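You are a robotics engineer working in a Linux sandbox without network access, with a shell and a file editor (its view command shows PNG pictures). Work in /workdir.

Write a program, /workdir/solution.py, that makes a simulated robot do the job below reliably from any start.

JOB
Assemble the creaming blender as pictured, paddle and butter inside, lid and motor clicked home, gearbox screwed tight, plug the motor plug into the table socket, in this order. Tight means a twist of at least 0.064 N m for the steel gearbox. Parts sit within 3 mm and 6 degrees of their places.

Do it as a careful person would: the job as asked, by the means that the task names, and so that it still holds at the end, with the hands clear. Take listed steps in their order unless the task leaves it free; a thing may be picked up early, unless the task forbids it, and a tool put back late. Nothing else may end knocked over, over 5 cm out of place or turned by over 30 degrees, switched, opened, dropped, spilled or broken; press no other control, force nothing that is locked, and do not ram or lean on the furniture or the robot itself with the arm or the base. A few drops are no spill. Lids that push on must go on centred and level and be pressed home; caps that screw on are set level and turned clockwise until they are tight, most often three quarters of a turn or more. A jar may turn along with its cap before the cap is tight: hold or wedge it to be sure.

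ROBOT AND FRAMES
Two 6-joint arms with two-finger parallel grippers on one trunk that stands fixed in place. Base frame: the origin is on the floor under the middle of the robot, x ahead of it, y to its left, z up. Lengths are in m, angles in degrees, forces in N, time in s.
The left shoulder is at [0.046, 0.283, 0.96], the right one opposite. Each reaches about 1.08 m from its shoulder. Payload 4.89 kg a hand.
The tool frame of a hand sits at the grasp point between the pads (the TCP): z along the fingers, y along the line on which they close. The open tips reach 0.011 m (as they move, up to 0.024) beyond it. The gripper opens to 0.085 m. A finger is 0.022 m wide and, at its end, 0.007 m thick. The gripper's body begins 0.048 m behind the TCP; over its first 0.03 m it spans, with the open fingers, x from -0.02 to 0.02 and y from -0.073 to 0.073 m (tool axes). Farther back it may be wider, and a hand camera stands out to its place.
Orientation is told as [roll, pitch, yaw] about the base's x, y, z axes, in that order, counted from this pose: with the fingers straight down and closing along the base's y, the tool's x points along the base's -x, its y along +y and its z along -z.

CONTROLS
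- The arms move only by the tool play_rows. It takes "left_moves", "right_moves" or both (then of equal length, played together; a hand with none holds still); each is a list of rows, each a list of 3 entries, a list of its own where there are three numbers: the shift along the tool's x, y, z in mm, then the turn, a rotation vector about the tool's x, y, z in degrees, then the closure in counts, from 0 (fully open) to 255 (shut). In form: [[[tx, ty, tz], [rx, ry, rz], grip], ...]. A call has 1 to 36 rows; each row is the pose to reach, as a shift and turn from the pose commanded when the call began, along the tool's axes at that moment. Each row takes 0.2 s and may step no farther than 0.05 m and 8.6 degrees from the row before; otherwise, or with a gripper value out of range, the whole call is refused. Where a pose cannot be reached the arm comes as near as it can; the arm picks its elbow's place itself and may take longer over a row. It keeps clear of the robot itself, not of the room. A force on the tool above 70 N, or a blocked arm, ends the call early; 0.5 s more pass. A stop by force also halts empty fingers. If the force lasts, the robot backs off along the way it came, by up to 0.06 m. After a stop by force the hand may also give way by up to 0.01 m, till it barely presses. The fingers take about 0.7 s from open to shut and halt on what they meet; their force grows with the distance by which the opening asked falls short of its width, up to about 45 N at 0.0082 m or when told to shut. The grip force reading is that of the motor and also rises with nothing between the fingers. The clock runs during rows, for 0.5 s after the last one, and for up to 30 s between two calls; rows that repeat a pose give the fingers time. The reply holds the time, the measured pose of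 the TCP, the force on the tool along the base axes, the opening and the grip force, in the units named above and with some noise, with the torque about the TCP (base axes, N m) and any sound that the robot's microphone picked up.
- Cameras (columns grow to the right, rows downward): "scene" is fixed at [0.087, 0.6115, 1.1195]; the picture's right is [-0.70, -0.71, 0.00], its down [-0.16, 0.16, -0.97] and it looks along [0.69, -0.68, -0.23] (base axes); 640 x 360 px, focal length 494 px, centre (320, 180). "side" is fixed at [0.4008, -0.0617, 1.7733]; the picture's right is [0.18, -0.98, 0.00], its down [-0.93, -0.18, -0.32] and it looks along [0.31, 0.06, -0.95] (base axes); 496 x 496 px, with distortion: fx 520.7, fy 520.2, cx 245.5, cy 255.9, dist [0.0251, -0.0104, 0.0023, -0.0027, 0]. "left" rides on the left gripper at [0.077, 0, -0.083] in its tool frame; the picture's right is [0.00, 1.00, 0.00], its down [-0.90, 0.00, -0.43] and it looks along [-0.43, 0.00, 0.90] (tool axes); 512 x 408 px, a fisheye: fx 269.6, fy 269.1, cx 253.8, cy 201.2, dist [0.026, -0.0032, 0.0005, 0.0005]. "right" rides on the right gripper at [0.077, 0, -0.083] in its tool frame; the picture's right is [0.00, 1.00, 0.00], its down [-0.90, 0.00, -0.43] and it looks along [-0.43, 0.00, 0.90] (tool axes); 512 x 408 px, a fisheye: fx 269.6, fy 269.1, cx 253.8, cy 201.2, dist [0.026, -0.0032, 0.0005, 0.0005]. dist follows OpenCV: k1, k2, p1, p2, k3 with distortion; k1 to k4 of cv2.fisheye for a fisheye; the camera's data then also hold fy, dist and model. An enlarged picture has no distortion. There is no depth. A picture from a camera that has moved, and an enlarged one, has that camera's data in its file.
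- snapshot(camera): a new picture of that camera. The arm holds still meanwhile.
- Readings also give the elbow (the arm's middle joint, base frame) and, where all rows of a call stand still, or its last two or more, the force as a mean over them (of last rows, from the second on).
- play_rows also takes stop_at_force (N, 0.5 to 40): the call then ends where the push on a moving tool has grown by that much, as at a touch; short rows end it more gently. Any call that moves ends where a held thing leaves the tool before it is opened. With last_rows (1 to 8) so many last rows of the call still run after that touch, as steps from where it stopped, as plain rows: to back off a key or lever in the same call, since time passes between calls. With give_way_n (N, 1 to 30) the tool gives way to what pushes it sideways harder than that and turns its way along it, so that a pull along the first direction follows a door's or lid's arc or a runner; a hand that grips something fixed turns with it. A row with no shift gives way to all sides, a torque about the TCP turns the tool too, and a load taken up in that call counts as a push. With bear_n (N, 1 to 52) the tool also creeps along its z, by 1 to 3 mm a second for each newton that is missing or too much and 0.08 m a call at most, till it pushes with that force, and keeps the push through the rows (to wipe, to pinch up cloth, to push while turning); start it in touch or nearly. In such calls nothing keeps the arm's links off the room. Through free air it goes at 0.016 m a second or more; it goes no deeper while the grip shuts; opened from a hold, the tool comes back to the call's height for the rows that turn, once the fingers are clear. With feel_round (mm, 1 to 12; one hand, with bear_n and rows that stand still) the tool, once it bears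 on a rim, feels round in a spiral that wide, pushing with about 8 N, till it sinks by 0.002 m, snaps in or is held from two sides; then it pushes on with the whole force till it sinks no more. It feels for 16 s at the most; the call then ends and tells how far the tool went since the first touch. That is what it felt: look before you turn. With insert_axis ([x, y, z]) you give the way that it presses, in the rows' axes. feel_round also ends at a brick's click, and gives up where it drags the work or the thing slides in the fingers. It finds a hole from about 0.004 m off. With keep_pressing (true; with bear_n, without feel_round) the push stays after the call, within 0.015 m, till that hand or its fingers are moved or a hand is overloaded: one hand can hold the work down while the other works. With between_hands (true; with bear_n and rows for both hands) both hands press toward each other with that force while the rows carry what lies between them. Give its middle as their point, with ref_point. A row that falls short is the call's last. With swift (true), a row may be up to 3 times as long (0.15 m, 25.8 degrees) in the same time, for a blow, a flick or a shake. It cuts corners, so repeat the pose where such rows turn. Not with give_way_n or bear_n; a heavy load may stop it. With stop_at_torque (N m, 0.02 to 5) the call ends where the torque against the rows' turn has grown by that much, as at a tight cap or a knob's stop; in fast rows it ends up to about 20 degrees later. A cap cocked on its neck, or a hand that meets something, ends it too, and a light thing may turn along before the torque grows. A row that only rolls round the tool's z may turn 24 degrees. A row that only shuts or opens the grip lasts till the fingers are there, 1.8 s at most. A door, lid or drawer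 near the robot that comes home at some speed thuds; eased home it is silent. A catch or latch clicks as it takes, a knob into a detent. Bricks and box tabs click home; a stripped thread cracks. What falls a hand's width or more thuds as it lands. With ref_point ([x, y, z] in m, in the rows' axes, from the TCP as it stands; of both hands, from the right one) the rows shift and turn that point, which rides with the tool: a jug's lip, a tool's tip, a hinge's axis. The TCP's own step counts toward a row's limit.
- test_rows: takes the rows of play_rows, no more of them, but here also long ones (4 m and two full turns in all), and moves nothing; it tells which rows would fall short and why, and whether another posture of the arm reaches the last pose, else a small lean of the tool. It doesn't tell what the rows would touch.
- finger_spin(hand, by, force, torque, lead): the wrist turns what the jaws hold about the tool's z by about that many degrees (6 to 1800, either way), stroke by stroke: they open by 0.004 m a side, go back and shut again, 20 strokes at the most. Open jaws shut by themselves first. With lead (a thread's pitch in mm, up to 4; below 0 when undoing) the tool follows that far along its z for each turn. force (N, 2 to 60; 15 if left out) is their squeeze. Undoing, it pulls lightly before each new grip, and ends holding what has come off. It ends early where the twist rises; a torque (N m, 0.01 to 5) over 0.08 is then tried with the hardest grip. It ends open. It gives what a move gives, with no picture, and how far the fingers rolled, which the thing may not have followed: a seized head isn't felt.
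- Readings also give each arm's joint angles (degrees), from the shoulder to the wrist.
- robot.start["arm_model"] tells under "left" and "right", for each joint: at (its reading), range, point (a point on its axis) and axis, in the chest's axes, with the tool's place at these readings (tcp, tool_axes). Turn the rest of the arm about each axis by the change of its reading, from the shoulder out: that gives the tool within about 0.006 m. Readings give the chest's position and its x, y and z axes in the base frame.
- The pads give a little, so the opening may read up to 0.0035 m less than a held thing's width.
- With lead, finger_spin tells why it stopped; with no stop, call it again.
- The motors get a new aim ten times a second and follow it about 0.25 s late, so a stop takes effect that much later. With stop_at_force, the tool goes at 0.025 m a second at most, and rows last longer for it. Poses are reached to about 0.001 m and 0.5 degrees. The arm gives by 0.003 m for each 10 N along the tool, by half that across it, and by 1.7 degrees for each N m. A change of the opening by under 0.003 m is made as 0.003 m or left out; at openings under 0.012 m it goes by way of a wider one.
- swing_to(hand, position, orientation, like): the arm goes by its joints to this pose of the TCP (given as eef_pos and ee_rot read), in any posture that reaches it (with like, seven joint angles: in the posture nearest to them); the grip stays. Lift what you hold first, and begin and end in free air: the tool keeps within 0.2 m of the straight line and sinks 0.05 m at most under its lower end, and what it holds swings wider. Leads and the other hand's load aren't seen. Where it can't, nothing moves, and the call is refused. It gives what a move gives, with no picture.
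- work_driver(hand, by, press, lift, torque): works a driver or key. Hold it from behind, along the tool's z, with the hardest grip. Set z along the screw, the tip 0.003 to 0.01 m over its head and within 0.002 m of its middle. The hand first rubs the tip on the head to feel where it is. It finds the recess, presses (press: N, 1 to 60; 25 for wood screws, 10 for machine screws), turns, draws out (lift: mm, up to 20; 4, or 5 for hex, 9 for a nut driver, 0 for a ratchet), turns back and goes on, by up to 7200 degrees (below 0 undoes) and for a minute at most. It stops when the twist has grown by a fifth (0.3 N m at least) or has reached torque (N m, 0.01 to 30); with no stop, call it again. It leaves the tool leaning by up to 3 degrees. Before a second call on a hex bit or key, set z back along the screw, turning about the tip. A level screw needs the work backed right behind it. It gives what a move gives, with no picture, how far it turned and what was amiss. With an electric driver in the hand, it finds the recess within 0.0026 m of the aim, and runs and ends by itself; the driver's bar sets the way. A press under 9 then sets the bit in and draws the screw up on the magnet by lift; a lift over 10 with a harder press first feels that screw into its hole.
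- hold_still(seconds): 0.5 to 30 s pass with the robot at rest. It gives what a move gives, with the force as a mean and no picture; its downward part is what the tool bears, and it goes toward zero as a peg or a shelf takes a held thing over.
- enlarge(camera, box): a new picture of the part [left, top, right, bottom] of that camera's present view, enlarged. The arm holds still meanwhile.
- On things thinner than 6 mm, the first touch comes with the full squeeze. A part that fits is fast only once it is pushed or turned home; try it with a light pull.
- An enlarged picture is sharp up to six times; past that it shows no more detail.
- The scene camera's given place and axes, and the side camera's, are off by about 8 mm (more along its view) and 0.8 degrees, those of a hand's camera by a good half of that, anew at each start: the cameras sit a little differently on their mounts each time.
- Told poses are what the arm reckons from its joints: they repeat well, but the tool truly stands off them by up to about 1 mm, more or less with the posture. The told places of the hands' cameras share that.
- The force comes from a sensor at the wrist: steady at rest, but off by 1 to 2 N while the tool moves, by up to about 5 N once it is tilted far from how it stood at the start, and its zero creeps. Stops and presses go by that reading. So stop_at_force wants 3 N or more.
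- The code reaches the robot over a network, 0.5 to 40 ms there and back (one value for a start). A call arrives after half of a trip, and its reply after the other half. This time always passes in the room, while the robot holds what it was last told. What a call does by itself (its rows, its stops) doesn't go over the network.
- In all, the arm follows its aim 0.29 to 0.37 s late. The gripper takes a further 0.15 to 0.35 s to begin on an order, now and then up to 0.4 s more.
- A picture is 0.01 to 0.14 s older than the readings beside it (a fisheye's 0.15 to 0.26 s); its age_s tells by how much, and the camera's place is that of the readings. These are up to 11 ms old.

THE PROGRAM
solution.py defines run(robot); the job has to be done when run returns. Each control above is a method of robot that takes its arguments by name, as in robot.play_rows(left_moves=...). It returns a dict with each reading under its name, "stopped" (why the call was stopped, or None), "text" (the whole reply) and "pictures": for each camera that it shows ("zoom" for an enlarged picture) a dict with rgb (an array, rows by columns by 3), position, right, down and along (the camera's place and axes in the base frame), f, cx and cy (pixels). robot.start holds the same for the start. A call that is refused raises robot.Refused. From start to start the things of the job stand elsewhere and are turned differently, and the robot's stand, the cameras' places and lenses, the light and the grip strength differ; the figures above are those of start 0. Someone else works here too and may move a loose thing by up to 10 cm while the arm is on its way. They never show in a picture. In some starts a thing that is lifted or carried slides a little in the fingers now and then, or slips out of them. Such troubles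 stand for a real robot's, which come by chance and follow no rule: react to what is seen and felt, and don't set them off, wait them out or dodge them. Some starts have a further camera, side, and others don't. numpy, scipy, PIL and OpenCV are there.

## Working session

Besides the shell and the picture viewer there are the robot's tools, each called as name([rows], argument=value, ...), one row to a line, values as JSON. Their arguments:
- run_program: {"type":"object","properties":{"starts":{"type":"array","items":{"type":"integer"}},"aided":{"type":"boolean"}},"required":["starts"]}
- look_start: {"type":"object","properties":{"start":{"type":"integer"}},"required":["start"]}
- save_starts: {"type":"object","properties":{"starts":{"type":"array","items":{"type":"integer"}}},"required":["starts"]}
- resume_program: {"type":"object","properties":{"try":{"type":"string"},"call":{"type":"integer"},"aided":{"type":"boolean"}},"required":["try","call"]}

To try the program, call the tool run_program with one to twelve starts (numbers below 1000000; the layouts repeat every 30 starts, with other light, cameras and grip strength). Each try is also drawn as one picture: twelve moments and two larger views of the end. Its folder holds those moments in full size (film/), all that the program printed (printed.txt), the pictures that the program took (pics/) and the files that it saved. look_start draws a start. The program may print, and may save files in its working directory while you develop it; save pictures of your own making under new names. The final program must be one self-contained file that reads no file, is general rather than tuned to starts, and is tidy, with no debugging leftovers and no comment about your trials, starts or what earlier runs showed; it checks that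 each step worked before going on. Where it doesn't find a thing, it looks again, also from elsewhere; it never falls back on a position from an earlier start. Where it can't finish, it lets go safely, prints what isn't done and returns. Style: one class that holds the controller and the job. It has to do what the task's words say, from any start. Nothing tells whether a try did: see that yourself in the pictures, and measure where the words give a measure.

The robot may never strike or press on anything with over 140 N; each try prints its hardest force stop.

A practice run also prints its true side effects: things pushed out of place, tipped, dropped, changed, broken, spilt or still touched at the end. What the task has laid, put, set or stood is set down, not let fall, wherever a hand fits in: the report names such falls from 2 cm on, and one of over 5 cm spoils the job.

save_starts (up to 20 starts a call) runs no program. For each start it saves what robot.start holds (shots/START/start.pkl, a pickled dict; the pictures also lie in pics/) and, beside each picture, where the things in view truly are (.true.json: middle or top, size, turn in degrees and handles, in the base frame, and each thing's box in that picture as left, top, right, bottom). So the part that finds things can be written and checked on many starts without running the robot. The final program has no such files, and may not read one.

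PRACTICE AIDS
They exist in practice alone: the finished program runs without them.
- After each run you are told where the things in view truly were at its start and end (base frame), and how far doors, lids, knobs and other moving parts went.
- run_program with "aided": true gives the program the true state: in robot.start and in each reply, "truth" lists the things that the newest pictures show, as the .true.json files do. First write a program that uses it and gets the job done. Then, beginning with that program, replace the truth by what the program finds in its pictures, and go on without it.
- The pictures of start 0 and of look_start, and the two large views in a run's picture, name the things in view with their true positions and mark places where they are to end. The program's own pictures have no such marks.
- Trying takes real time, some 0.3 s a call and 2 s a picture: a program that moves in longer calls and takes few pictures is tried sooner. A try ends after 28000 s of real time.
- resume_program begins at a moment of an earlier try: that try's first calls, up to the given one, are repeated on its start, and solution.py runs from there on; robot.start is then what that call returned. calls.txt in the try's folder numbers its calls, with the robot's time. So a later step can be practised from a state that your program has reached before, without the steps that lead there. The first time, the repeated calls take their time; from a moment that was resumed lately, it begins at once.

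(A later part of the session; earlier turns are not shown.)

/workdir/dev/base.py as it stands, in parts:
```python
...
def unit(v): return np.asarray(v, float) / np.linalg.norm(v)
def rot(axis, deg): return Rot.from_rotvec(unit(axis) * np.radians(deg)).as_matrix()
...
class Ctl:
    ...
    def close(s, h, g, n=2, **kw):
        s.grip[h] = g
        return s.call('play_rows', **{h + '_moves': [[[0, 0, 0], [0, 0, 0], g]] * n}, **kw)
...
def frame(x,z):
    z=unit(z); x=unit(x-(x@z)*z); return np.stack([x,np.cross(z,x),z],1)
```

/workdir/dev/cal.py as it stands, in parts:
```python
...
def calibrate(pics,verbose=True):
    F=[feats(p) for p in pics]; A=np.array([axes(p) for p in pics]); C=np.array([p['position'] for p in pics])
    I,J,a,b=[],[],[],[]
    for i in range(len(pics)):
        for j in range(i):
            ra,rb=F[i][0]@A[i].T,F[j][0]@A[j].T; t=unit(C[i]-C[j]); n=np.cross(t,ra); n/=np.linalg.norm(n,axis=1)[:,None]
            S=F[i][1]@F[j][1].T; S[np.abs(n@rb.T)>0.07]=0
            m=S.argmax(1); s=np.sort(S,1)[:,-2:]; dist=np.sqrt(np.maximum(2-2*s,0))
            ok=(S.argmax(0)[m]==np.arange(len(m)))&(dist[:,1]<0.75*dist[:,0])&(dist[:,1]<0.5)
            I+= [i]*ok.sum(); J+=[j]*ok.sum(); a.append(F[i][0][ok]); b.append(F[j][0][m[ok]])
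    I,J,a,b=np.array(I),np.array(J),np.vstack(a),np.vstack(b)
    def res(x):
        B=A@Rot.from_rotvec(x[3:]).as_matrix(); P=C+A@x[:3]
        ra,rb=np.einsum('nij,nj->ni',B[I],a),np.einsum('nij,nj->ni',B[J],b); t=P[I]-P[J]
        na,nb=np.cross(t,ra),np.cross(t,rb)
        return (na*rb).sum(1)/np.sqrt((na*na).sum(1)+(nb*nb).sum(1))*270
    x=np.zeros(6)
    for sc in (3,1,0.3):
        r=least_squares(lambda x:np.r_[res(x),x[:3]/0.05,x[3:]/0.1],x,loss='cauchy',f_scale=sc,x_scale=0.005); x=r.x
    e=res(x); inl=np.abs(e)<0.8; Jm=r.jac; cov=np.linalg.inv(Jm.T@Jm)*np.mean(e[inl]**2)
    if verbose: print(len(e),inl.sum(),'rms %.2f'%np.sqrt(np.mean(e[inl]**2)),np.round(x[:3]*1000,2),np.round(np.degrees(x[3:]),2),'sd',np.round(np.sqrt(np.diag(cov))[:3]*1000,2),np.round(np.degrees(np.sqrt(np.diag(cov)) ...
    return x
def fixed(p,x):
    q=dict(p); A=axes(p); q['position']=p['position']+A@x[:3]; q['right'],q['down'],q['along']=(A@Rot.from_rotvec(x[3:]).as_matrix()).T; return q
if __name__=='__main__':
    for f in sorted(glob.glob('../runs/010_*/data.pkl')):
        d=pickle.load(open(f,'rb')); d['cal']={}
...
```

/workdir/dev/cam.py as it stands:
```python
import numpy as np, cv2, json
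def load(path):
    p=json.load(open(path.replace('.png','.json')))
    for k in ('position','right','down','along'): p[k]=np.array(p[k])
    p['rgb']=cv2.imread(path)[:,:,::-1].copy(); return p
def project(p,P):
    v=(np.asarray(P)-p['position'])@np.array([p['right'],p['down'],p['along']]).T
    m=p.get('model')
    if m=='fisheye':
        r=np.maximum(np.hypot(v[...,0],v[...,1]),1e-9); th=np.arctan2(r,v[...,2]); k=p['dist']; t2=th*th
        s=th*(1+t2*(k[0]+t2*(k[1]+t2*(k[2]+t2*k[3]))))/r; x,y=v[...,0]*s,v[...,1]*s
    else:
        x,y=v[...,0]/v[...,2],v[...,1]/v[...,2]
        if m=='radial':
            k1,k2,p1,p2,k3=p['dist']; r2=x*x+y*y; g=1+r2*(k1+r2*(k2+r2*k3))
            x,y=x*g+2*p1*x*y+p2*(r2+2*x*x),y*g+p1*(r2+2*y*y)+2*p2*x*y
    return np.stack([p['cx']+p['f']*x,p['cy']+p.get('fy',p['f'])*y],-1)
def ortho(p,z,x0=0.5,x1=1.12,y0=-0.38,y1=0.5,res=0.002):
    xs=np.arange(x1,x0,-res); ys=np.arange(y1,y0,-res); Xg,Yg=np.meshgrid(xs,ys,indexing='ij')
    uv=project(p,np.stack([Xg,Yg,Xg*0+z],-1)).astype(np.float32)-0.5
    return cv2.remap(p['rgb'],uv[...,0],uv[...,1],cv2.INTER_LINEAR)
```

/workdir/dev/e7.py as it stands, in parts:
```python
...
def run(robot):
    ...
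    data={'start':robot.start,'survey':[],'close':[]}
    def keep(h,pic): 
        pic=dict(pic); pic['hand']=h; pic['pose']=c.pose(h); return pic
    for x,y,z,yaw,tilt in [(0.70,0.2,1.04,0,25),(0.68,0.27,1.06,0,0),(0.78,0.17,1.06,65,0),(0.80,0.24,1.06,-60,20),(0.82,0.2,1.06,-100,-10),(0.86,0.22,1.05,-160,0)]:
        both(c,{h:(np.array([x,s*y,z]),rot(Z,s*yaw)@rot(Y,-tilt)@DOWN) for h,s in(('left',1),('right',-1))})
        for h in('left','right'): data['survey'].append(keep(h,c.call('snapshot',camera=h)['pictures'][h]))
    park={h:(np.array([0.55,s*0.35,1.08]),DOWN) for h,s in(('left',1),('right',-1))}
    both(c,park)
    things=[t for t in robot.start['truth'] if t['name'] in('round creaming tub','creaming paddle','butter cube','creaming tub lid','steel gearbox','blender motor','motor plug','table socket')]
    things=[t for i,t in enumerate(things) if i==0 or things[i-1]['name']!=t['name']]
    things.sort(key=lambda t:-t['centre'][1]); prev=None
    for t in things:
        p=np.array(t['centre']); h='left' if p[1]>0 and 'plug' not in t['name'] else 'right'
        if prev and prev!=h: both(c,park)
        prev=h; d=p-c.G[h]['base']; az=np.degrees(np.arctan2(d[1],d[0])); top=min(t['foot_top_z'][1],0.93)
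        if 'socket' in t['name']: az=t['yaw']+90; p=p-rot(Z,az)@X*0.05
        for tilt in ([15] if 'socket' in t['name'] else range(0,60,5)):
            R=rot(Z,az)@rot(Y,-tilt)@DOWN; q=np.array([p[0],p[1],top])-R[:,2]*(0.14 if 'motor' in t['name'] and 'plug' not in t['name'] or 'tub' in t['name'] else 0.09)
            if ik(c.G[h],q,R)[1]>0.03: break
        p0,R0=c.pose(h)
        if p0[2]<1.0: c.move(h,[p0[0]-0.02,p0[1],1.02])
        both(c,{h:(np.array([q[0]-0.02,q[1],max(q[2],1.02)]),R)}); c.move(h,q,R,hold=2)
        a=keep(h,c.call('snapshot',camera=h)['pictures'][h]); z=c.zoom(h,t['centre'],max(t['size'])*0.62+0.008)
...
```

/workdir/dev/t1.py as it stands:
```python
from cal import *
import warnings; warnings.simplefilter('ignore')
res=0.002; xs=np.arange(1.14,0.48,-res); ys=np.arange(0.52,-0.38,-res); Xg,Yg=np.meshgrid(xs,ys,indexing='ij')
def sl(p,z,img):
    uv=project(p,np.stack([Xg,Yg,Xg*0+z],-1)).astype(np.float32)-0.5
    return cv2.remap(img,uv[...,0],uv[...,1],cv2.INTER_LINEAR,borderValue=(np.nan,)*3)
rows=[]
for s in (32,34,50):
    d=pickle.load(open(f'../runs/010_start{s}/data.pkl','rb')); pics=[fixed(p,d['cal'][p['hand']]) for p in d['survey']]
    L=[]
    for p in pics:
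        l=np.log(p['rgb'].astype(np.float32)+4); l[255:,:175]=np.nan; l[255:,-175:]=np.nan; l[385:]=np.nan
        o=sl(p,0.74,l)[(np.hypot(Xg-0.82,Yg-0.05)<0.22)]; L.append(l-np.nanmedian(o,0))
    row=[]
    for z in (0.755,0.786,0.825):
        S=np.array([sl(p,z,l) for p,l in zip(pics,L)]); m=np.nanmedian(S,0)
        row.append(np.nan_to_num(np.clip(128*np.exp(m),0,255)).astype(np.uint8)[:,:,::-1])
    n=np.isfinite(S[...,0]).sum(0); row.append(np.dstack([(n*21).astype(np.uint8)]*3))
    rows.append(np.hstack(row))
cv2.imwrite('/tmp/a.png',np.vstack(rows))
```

View /tmp/a.png

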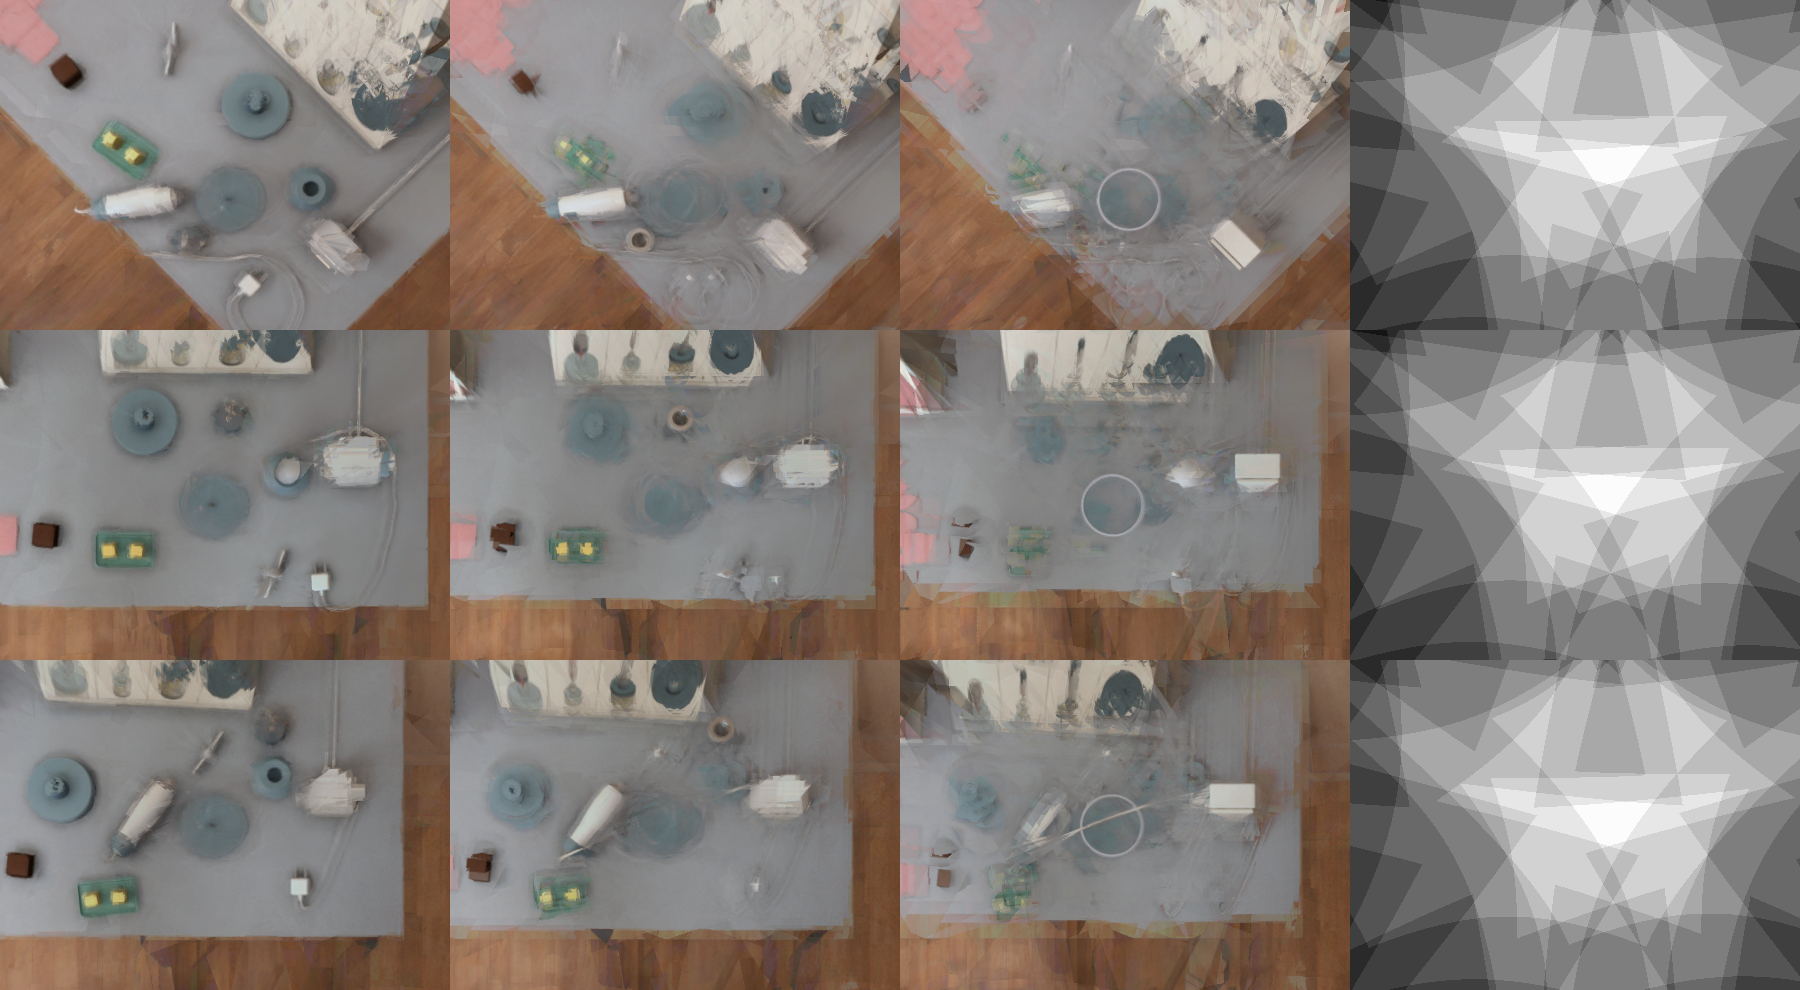

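```bash
cd /workdir
cd dev; cat > fit.py <<'E'
from cal import *
def ring(r,z,x=0.0,n=48):
    a=np.linspace(0,2*np.pi,n,endpoint=False); return np.c_[x+r*np.cos(a),r*np.sin(a),np.full(n,float(z))]/1000
def turned(profile,x=0.0):
    return [np.vstack([ring(*a,x),ring(*b,x)]) for a,b in zip(profile,profile[1:])]
def block(size,centre,radius,R=np.eye(3)):
    k=np.arange(90)+0.5; h=1-2*k/90; ball=np.c_[np.sqrt(1-h*h)*np.cos(2.4*k),np.sqrt(1-h*h)*np.sin(2.4*k),h]
    corners=np.array([[a,b,c] for a in(-1,1) for b in(-1,1) for c in(-1,1)])
    pts=np.vstack([c*(np.array(size)/2-radius)+radius*np.vstack([ball[(ball*c>0).all(1)],np.diag(c)]) for c in corners])
    return (pts@R.T+centre)/1000
LAY=rot(Y,90)  # z -> x
M={}
def models(**k):
    g=lambda n,v:k.get(n,v)
    M['tub']=dict(solids=[],sign=0,marks=[(ring(g('ro',62),85,n=72),1),(ring(g('ri',59),85,n=72),-1)])
    M['lid']=dict(solids=turned([(66.5,0),(66.5,12.5),(65,14)]),sign=0,marks=[(ring(g('hole',5.5),34,n=32),-1),(ring(g('boss',19.5),34),0)])
    M['gearbox']=dict(solids=turned([(25.5,0),(26.5,1),(26.5,14),(25,45),(24,46)]),sign=0,marks=[(ring(g('go',24),46),0),(ring(g('gi',16.5),46),0),(ring(g('gb',14.5),g('gbz',44)),0)])
    M['butter']=dict(solids=[block((26,26,26),(0,0,13),2)],sign=1,marks=[])
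    M['paddle']=dict(solids=turned([(11,0),(12,1),(12,8),(8,20),(8,68),(4.5,72),(4.5,86),(2,92)])+[block((44,3,18),(s*30,0,12),1.4,rot(X,s*g('tw',20))) for s in(1,-1)],sign=1,marks=[])
    M['motor']=dict(solids=turned([(13,0),(14,1),(14,16)])+turned([(22,16),(26,40),(27,60),(25.5,95),(22.5,130),(22.5,160),(24,175),(17,188)]),sign=0,marks=[])
    M['plug']=dict(solids=[block((34,36,18),(0,0,9),4)]+[p@LAY.T+[0,y/1000,0.009] for y in(-9.5,9.5) for p in turned([(2,17),(2,35),(1,36)])]+[p@LAY.T+[0,0,0.009] for p in turned([(4,-31),(6,-17)])],sign=0,marks=[])
    M['socket']=dict(solids=[block((12,84,84),(6,0,44),3),block((42,88,86),(33,0,43),3)],sign=1,marks=[(ring(g('sh',2.8),0,n=20)@LAY.T[:, :]*[1,1,1]+[0,y/1000,0.044],-1) for y in(-9.5,9.5)])
models()
def outline(model,p,R,eye,count=140):
    """3D samples, outward directions and edge signs of the model as seen from eye"""
    eye=R.T@(eye-p); P,N,S=[],[],[]
    if model['solids']:
        look=unit(np.vstack(model['solids']).mean(0)-eye); a=unit(np.cross(look,np.eye(3)[np.argmin(np.abs(look))])); B=np.array([a,np.cross(look,a)])
        flat=lambda v:((v-eye)@B.T)/((v-eye)@look)[:,None]
        hulls=[]
        for s in model['solids']:
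            s=s[cv2.convexHull((flat(s)*1e3).astype(np.float32),returnPoints=False)[:,0]]; u=flat(s); d=np.roll(u,-1,0)-u; L=np.linalg.norm(d,axis=1)+1e-12
            hulls.append((s,u,np.c_[d[:,1],-d[:,0]]/L[:,None],L))
        allu=np.vstack([h[1] for h in hulls]); step=2*np.ptp(allu,axis=0).sum()/count
        for i,(s,u,n,L) in enumerate(hulls):
            cum=np.r_[0,np.cumsum(L)]; t=np.arange(step/2,cum[-1],step); k=np.searchsorted(cum,t)-1
            v=s[k]+(np.roll(s,-1,0)[k]-s[k])*((t-cum[k])/L[k])[:,None]; w=flat(v); keep=np.ones(len(v),bool)
            for j,(_,uj,nj,_) in enumerate(hulls):
                if j!=i: keep&=(w@nj.T-(uj*nj).sum(1)).max(1)>1e-4
            tangent=(np.roll(s,-1,0)-s)[k]; out=np.cross(tangent,v-eye); out*=np.sign((out*(n[k]@B)).sum(1))[:,None]
            P.append(v[keep]); N.append(out[keep]); S.append(np.full(keep.sum(),model['sign']))
    for pts,sign in model['marks']:
        out=np.cross(np.roll(pts,-1,0)-np.roll(pts,1,0),pts-eye); out*=np.sign((out*(pts-pts.mean(0))).sum(1))[:,None]
        P.append(pts); N.append(out); S.append(np.full(len(pts),sign))
    N=np.vstack(N)
    return np.vstack(P)@R.T+p,(N/np.linalg.norm(N,axis=1)[:,None])@R.T,np.concatenate(S)
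def edges(pic,P,N,S,reach):
    """strongest edges across each sample: offsets in m, strengths, usable, metres per pixel"""
    if 'soft' not in pic: pic['soft']=cv2.GaussianBlur(pic['rgb'].astype(np.float32),(0,0),0.6 if pic.get('model') else 1.2)
    uv=project(pic,P); d=(project(pic,P+N*1e-3)-uv)*1e3; px=1/np.linalg.norm(d,axis=1)
    step=np.maximum(reach/16,px*(0.5 if pic.get('model') else 1.0)); k=np.arange(-18,19)
    side=np.c_[-d[:,1],d[:,0]]*px[:,None]; line=uv[:,None]+d[:,None]*(step[:,None]*k)[...,None]-0.5
    c=sum(cv2.remap(pic['soft'],(line+o*side[:,None]).astype(np.float32),None,cv2.INTER_LINEAR,borderMode=cv2.BORDER_REPLICATE) for o in(-1.5,0,1.5))/3
    g=(c[:,:-2]-c[:,2:])/((c[:,:-2]+c[:,2:]).mean(2,keepdims=True)/2+25); lum=g.mean(2)
    m=np.sqrt(lum**2+4*g.var(2)); m=np.where((S[:,None]*lum<0),0,m)
    a,b,e=m[:,:-2],m[:,1:-1],m[:,2:]; peak=np.where((b>a)&(b>=e),b,0)
    pos=(k[2:-2]+0.5*(a-e)/np.minimum(a-2*b+e,-1e-9)*(peak>0))*step[:,None]
    top=np.argsort(-peak,1)[:,:5]; peak=np.take_along_axis(peak,top,1); pos=np.take_along_axis(pos,top,1)
    H,W=pic['rgb'].shape[:2]; ok=(uv>3).all(1)&(uv<[W-3,H-3]).all(1)&((P-pic['position'])@pic['along']>0.02)
    return pos,peak**2/(peak**2+0.05**2),ok,px
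RNG=np.random.default_rng(0)
def fit(model,p,R,pics,spread,reach=0.008,count=140,dbg=None):
    spread=np.maximum(np.r_[spread[:3],np.radians(spread[3:])],1e-7); total=np.zeros(6)
    pivot=np.vstack(model['solids']+[m[0] for m in model['marks']]).mean(0)
    while True:
        J,O,W,PX=[],[],[],[]; c=p+R@pivot; D=[]
        for pic in pics:
            P,N,S=outline(model,p,R,pic['position'],count); pos,w,ok,px=edges(pic,P,N,S,reach)
            J.append(np.c_[N,np.cross(P-c,N)][ok]); O.append(pos[ok]); W.append(w[ok]); PX.append(px[ok]); D.append((P[ok],N[ok]))
        J,O,W,PX=np.vstack(J),np.vstack(O),np.vstack(W),np.concatenate(PX)
        if len(J)<20: return p,R,0.0
        sig=np.maximum(np.maximum(reach/6,0.8*PX),0.00025)[:,None]
        cov=np.linalg.inv(J.T@J/len(J)*(6/reach)**2+np.diag(spread**-2)); L=np.linalg.cholesky(cov); x=np.zeros(6)
        for scale in(1,0.5,0.25):
            T=x+np.vstack([np.zeros(6),RNG.normal(size=(150,6))@L.T*scale*1.5])
            s=(W*np.exp(-0.5*(((T@J.T)[...,None]-O)/sig)**2)).max(2).mean(1)-0.01*(((T+total)/spread)**2).sum(1); x=T[s.argmax()]
        for _ in range(8):
            w=W*np.exp(-0.5*(((J@x)[:,None]-O)/sig)**2); k=w.argmax(1); o=O[np.arange(len(O)),k]; w=w.max(1); v=w/sig[:,0]**2/len(J)
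            x=np.linalg.solve((J.T*v)@J+np.diag(0.005/spread**2),(J.T*v)@o-0.005*total/spread**2)
        total+=x; Q=Rot.from_rotvec(x[3:]).as_matrix(); R=Q@R; p=c+x[:3]-R@pivot
        if reach<0.002:
            if dbg is not None: dbg.update(D=D,res=o-J@x,w=w)
            return p,R,float(w.mean())
        reach/=2
def draw(model,p,R,pic,size=512):
    im=pic['rgb'][:,:,::-1].copy(); s=size/im.shape[1]; im=cv2.resize(im,None,fx=s,fy=s)
    P,N,S=outline(model,p,R,pic['position'])
    for u in project(pic,P): cv2.circle(im,tuple(int(v) for v in (u*s-0.5)*16),16,(0,255,0),-1,cv2.LINE_AA,4)
    return im
KEY={'round creaming tub':'tub','creaming paddle':'paddle','butter cube':'butter','creaming tub lid':'lid','steel gearbox':'gearbox','blender motor':'motor','motor plug':'plug','table socket':'socket'}
AX={30:28,32:-78,50:-46,51:107,53:-51}
def truepose(t,s=None):
    k=KEY[t['name']]; c=np.array(t['centre']); p=np.r_[c[:2],t['foot_top_z'][0]]; R=rot(Z,t['yaw'])
    if k=='plug': R=rot(Z,t['yaw']+90); p=p-R[:,0]*0.0095
    if k=='socket': R=rot(Z,t['yaw']+90); p=p-R[:,0]*0.011; p[2]=0.74
    if k=='motor' and t['tilt']>45:
        a=rot(Z,AX[s])@X; R=frame(Z,-a-Z*0.03); p=c-R[:,2]*0.094
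    return k,p,R
def loadall():
    D={}
    for f in sorted(glob.glob('../runs/010_*/data.pkl')):
        d=pickle.load(open(f,'rb')); fx=lambda p:fixed(p,d['cal'][p['hand']])
        d['survey']=[fx(p) for p in d['survey']]; d['close']=[(t,fx(a),fx(z)) for t,a,z in d['close']]; D[int(f.split('start')[1][:2])]=d
    return D
E
cat > t2.py <<'E'
from fit import *
D=loadall(); ims={}
for s,d in D.items():
    for t,a,z in d['close']:
        k,p0,R0=truepose(t,s); t0=time.time()
        sp=[.005,.005,.003,0,0,10] if k!='motor' else [.01,.01,.003,3,3,20]
        p,R,q=fit(M[k],p0,R0,[z],np.array(sp),0.008 if k!='motor' else 0.03)
        p2,R2,q2=fit(M[k],p0,R0,d['survey'],np.array(sp),0.008 if k!='motor' else 0.03,count=60)
        if s in(30,32,53): print(s,k,np.round((p-p0)*1e3,1),round(q,2),'survey',np.round((p2-p0)*1e3,1),round(q2,2),'%.2f'%(time.time()-t0))
        ims.setdefault(k,[]).append(draw(M[k],p,R,z,480))
cv2.imwrite('/tmp/a.png',np.vstack([np.hstack([ims[k][0] for k in ks]) for ks in (['tub','lid','gearbox','paddle'],['butter','motor','plug','socket'])]))
E
python3 t2.py
```

```text
30 butter [-0.6  0.3  1.2] 0.97 survey [-0.3  0.3  0.2] 0.62 0.16
30 paddle [-2.7  0.6  3.8] 0.36 survey [-0.   0.3 -0.4] 0.35 0.16
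30 lid [ 0.3 -0.5 -0.6] 0.61 survey [ 0.1 -0.1 -0.7] 0.54 0.21
30 gearbox [-0.8 -0.5  0.2] 0.78 survey [-0.3 -0.4  0.2] 0.56 0.32
30 tub [0.3 0.3 0.5] 0.48 survey [-0.   0.2  0.1] 0.56 0.22
30 motor [-2.7 23.7 -0.3] 0.52 survey [-2.2 23.4  1.2] 0.54 0.21
30 plug [-0.   0.8 -1.8] 0.67 survey [-0.6  1.1  0.8] 0.71 0.16
30 socket [-5.2  0.6  6.9] 0.53 survey [-1.1 -0.1 -0.4] 0.43 0.17
32 butter [-0.9 -0.7  0.8] 0.96 survey [-0.  -0.1 -1.9] 0.54 0.13
32 motor [-7.1 -3.6  7.6] 0.61 survey [-5.1 -2.6 -0.9] 0.58 0.19
32 paddle [-3.1  0.1  1.8] 0.47 survey [-0.  -0.6 -2.2] 0.33 0.17
32 gearbox [-1.1  0.2  0.5] 0.79 survey [-1.2 -0.8 -1.4] 0.56 0.28
32 tub [-0.3 -0.6  0.3] 0.5 survey [-0.8 -1.4 -2.1] 0.54 0.23
32 plug [ 0.8 -0.8 -2.7] 0.67 survey [-1.2 -1.2 -0.8] 0.5 0.15
32 lid [-0.7 -1.  -0.9] 0.59 survey [-0.7 -2.1 -2.3] 0.49 0.20
32 socket [-0.5  0.6  2.2] 0.4 survey [-1.6 -2.3 -1.4] 0.3 0.18
53 paddle [0.2 0.1 1. ] 0.4 survey [-0.3 -0.7 -1. ] 0.34 0.20
53 butter [-0.5 -0.1 -1.5] 0.97 survey [ 0.1 -0.3 -0.9] 0.6 0.11
53 lid [ 0.4 -0.3 -3.5] 0.64 survey [-0.1 -0.5 -2.1] 0.5 0.20
53 tub [-0.1 -0.3 -2.7] 0.53 survey [-0.2  0.1 -1.9] 0.5 0.22
53 motor [ 0.6  0.2 -2.8] 0.53 survey [ 1.1 -1.2 -3.2] 0.51 0.21
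53 gearbox [ 0.4  0.3 -1.7] 0.76 survey [ 0.2 -0.5 -1.7] 0.56 0.28
53 plug [ 1.6  1.1 -2.8] 0.66 survey [ 0.8  0.9 -0.8] 0.62 0.16
53 socket [-3.8  0.1  6. ] 0.57 survey [-0.6  0.2  0.6] 0.38 0.18
```

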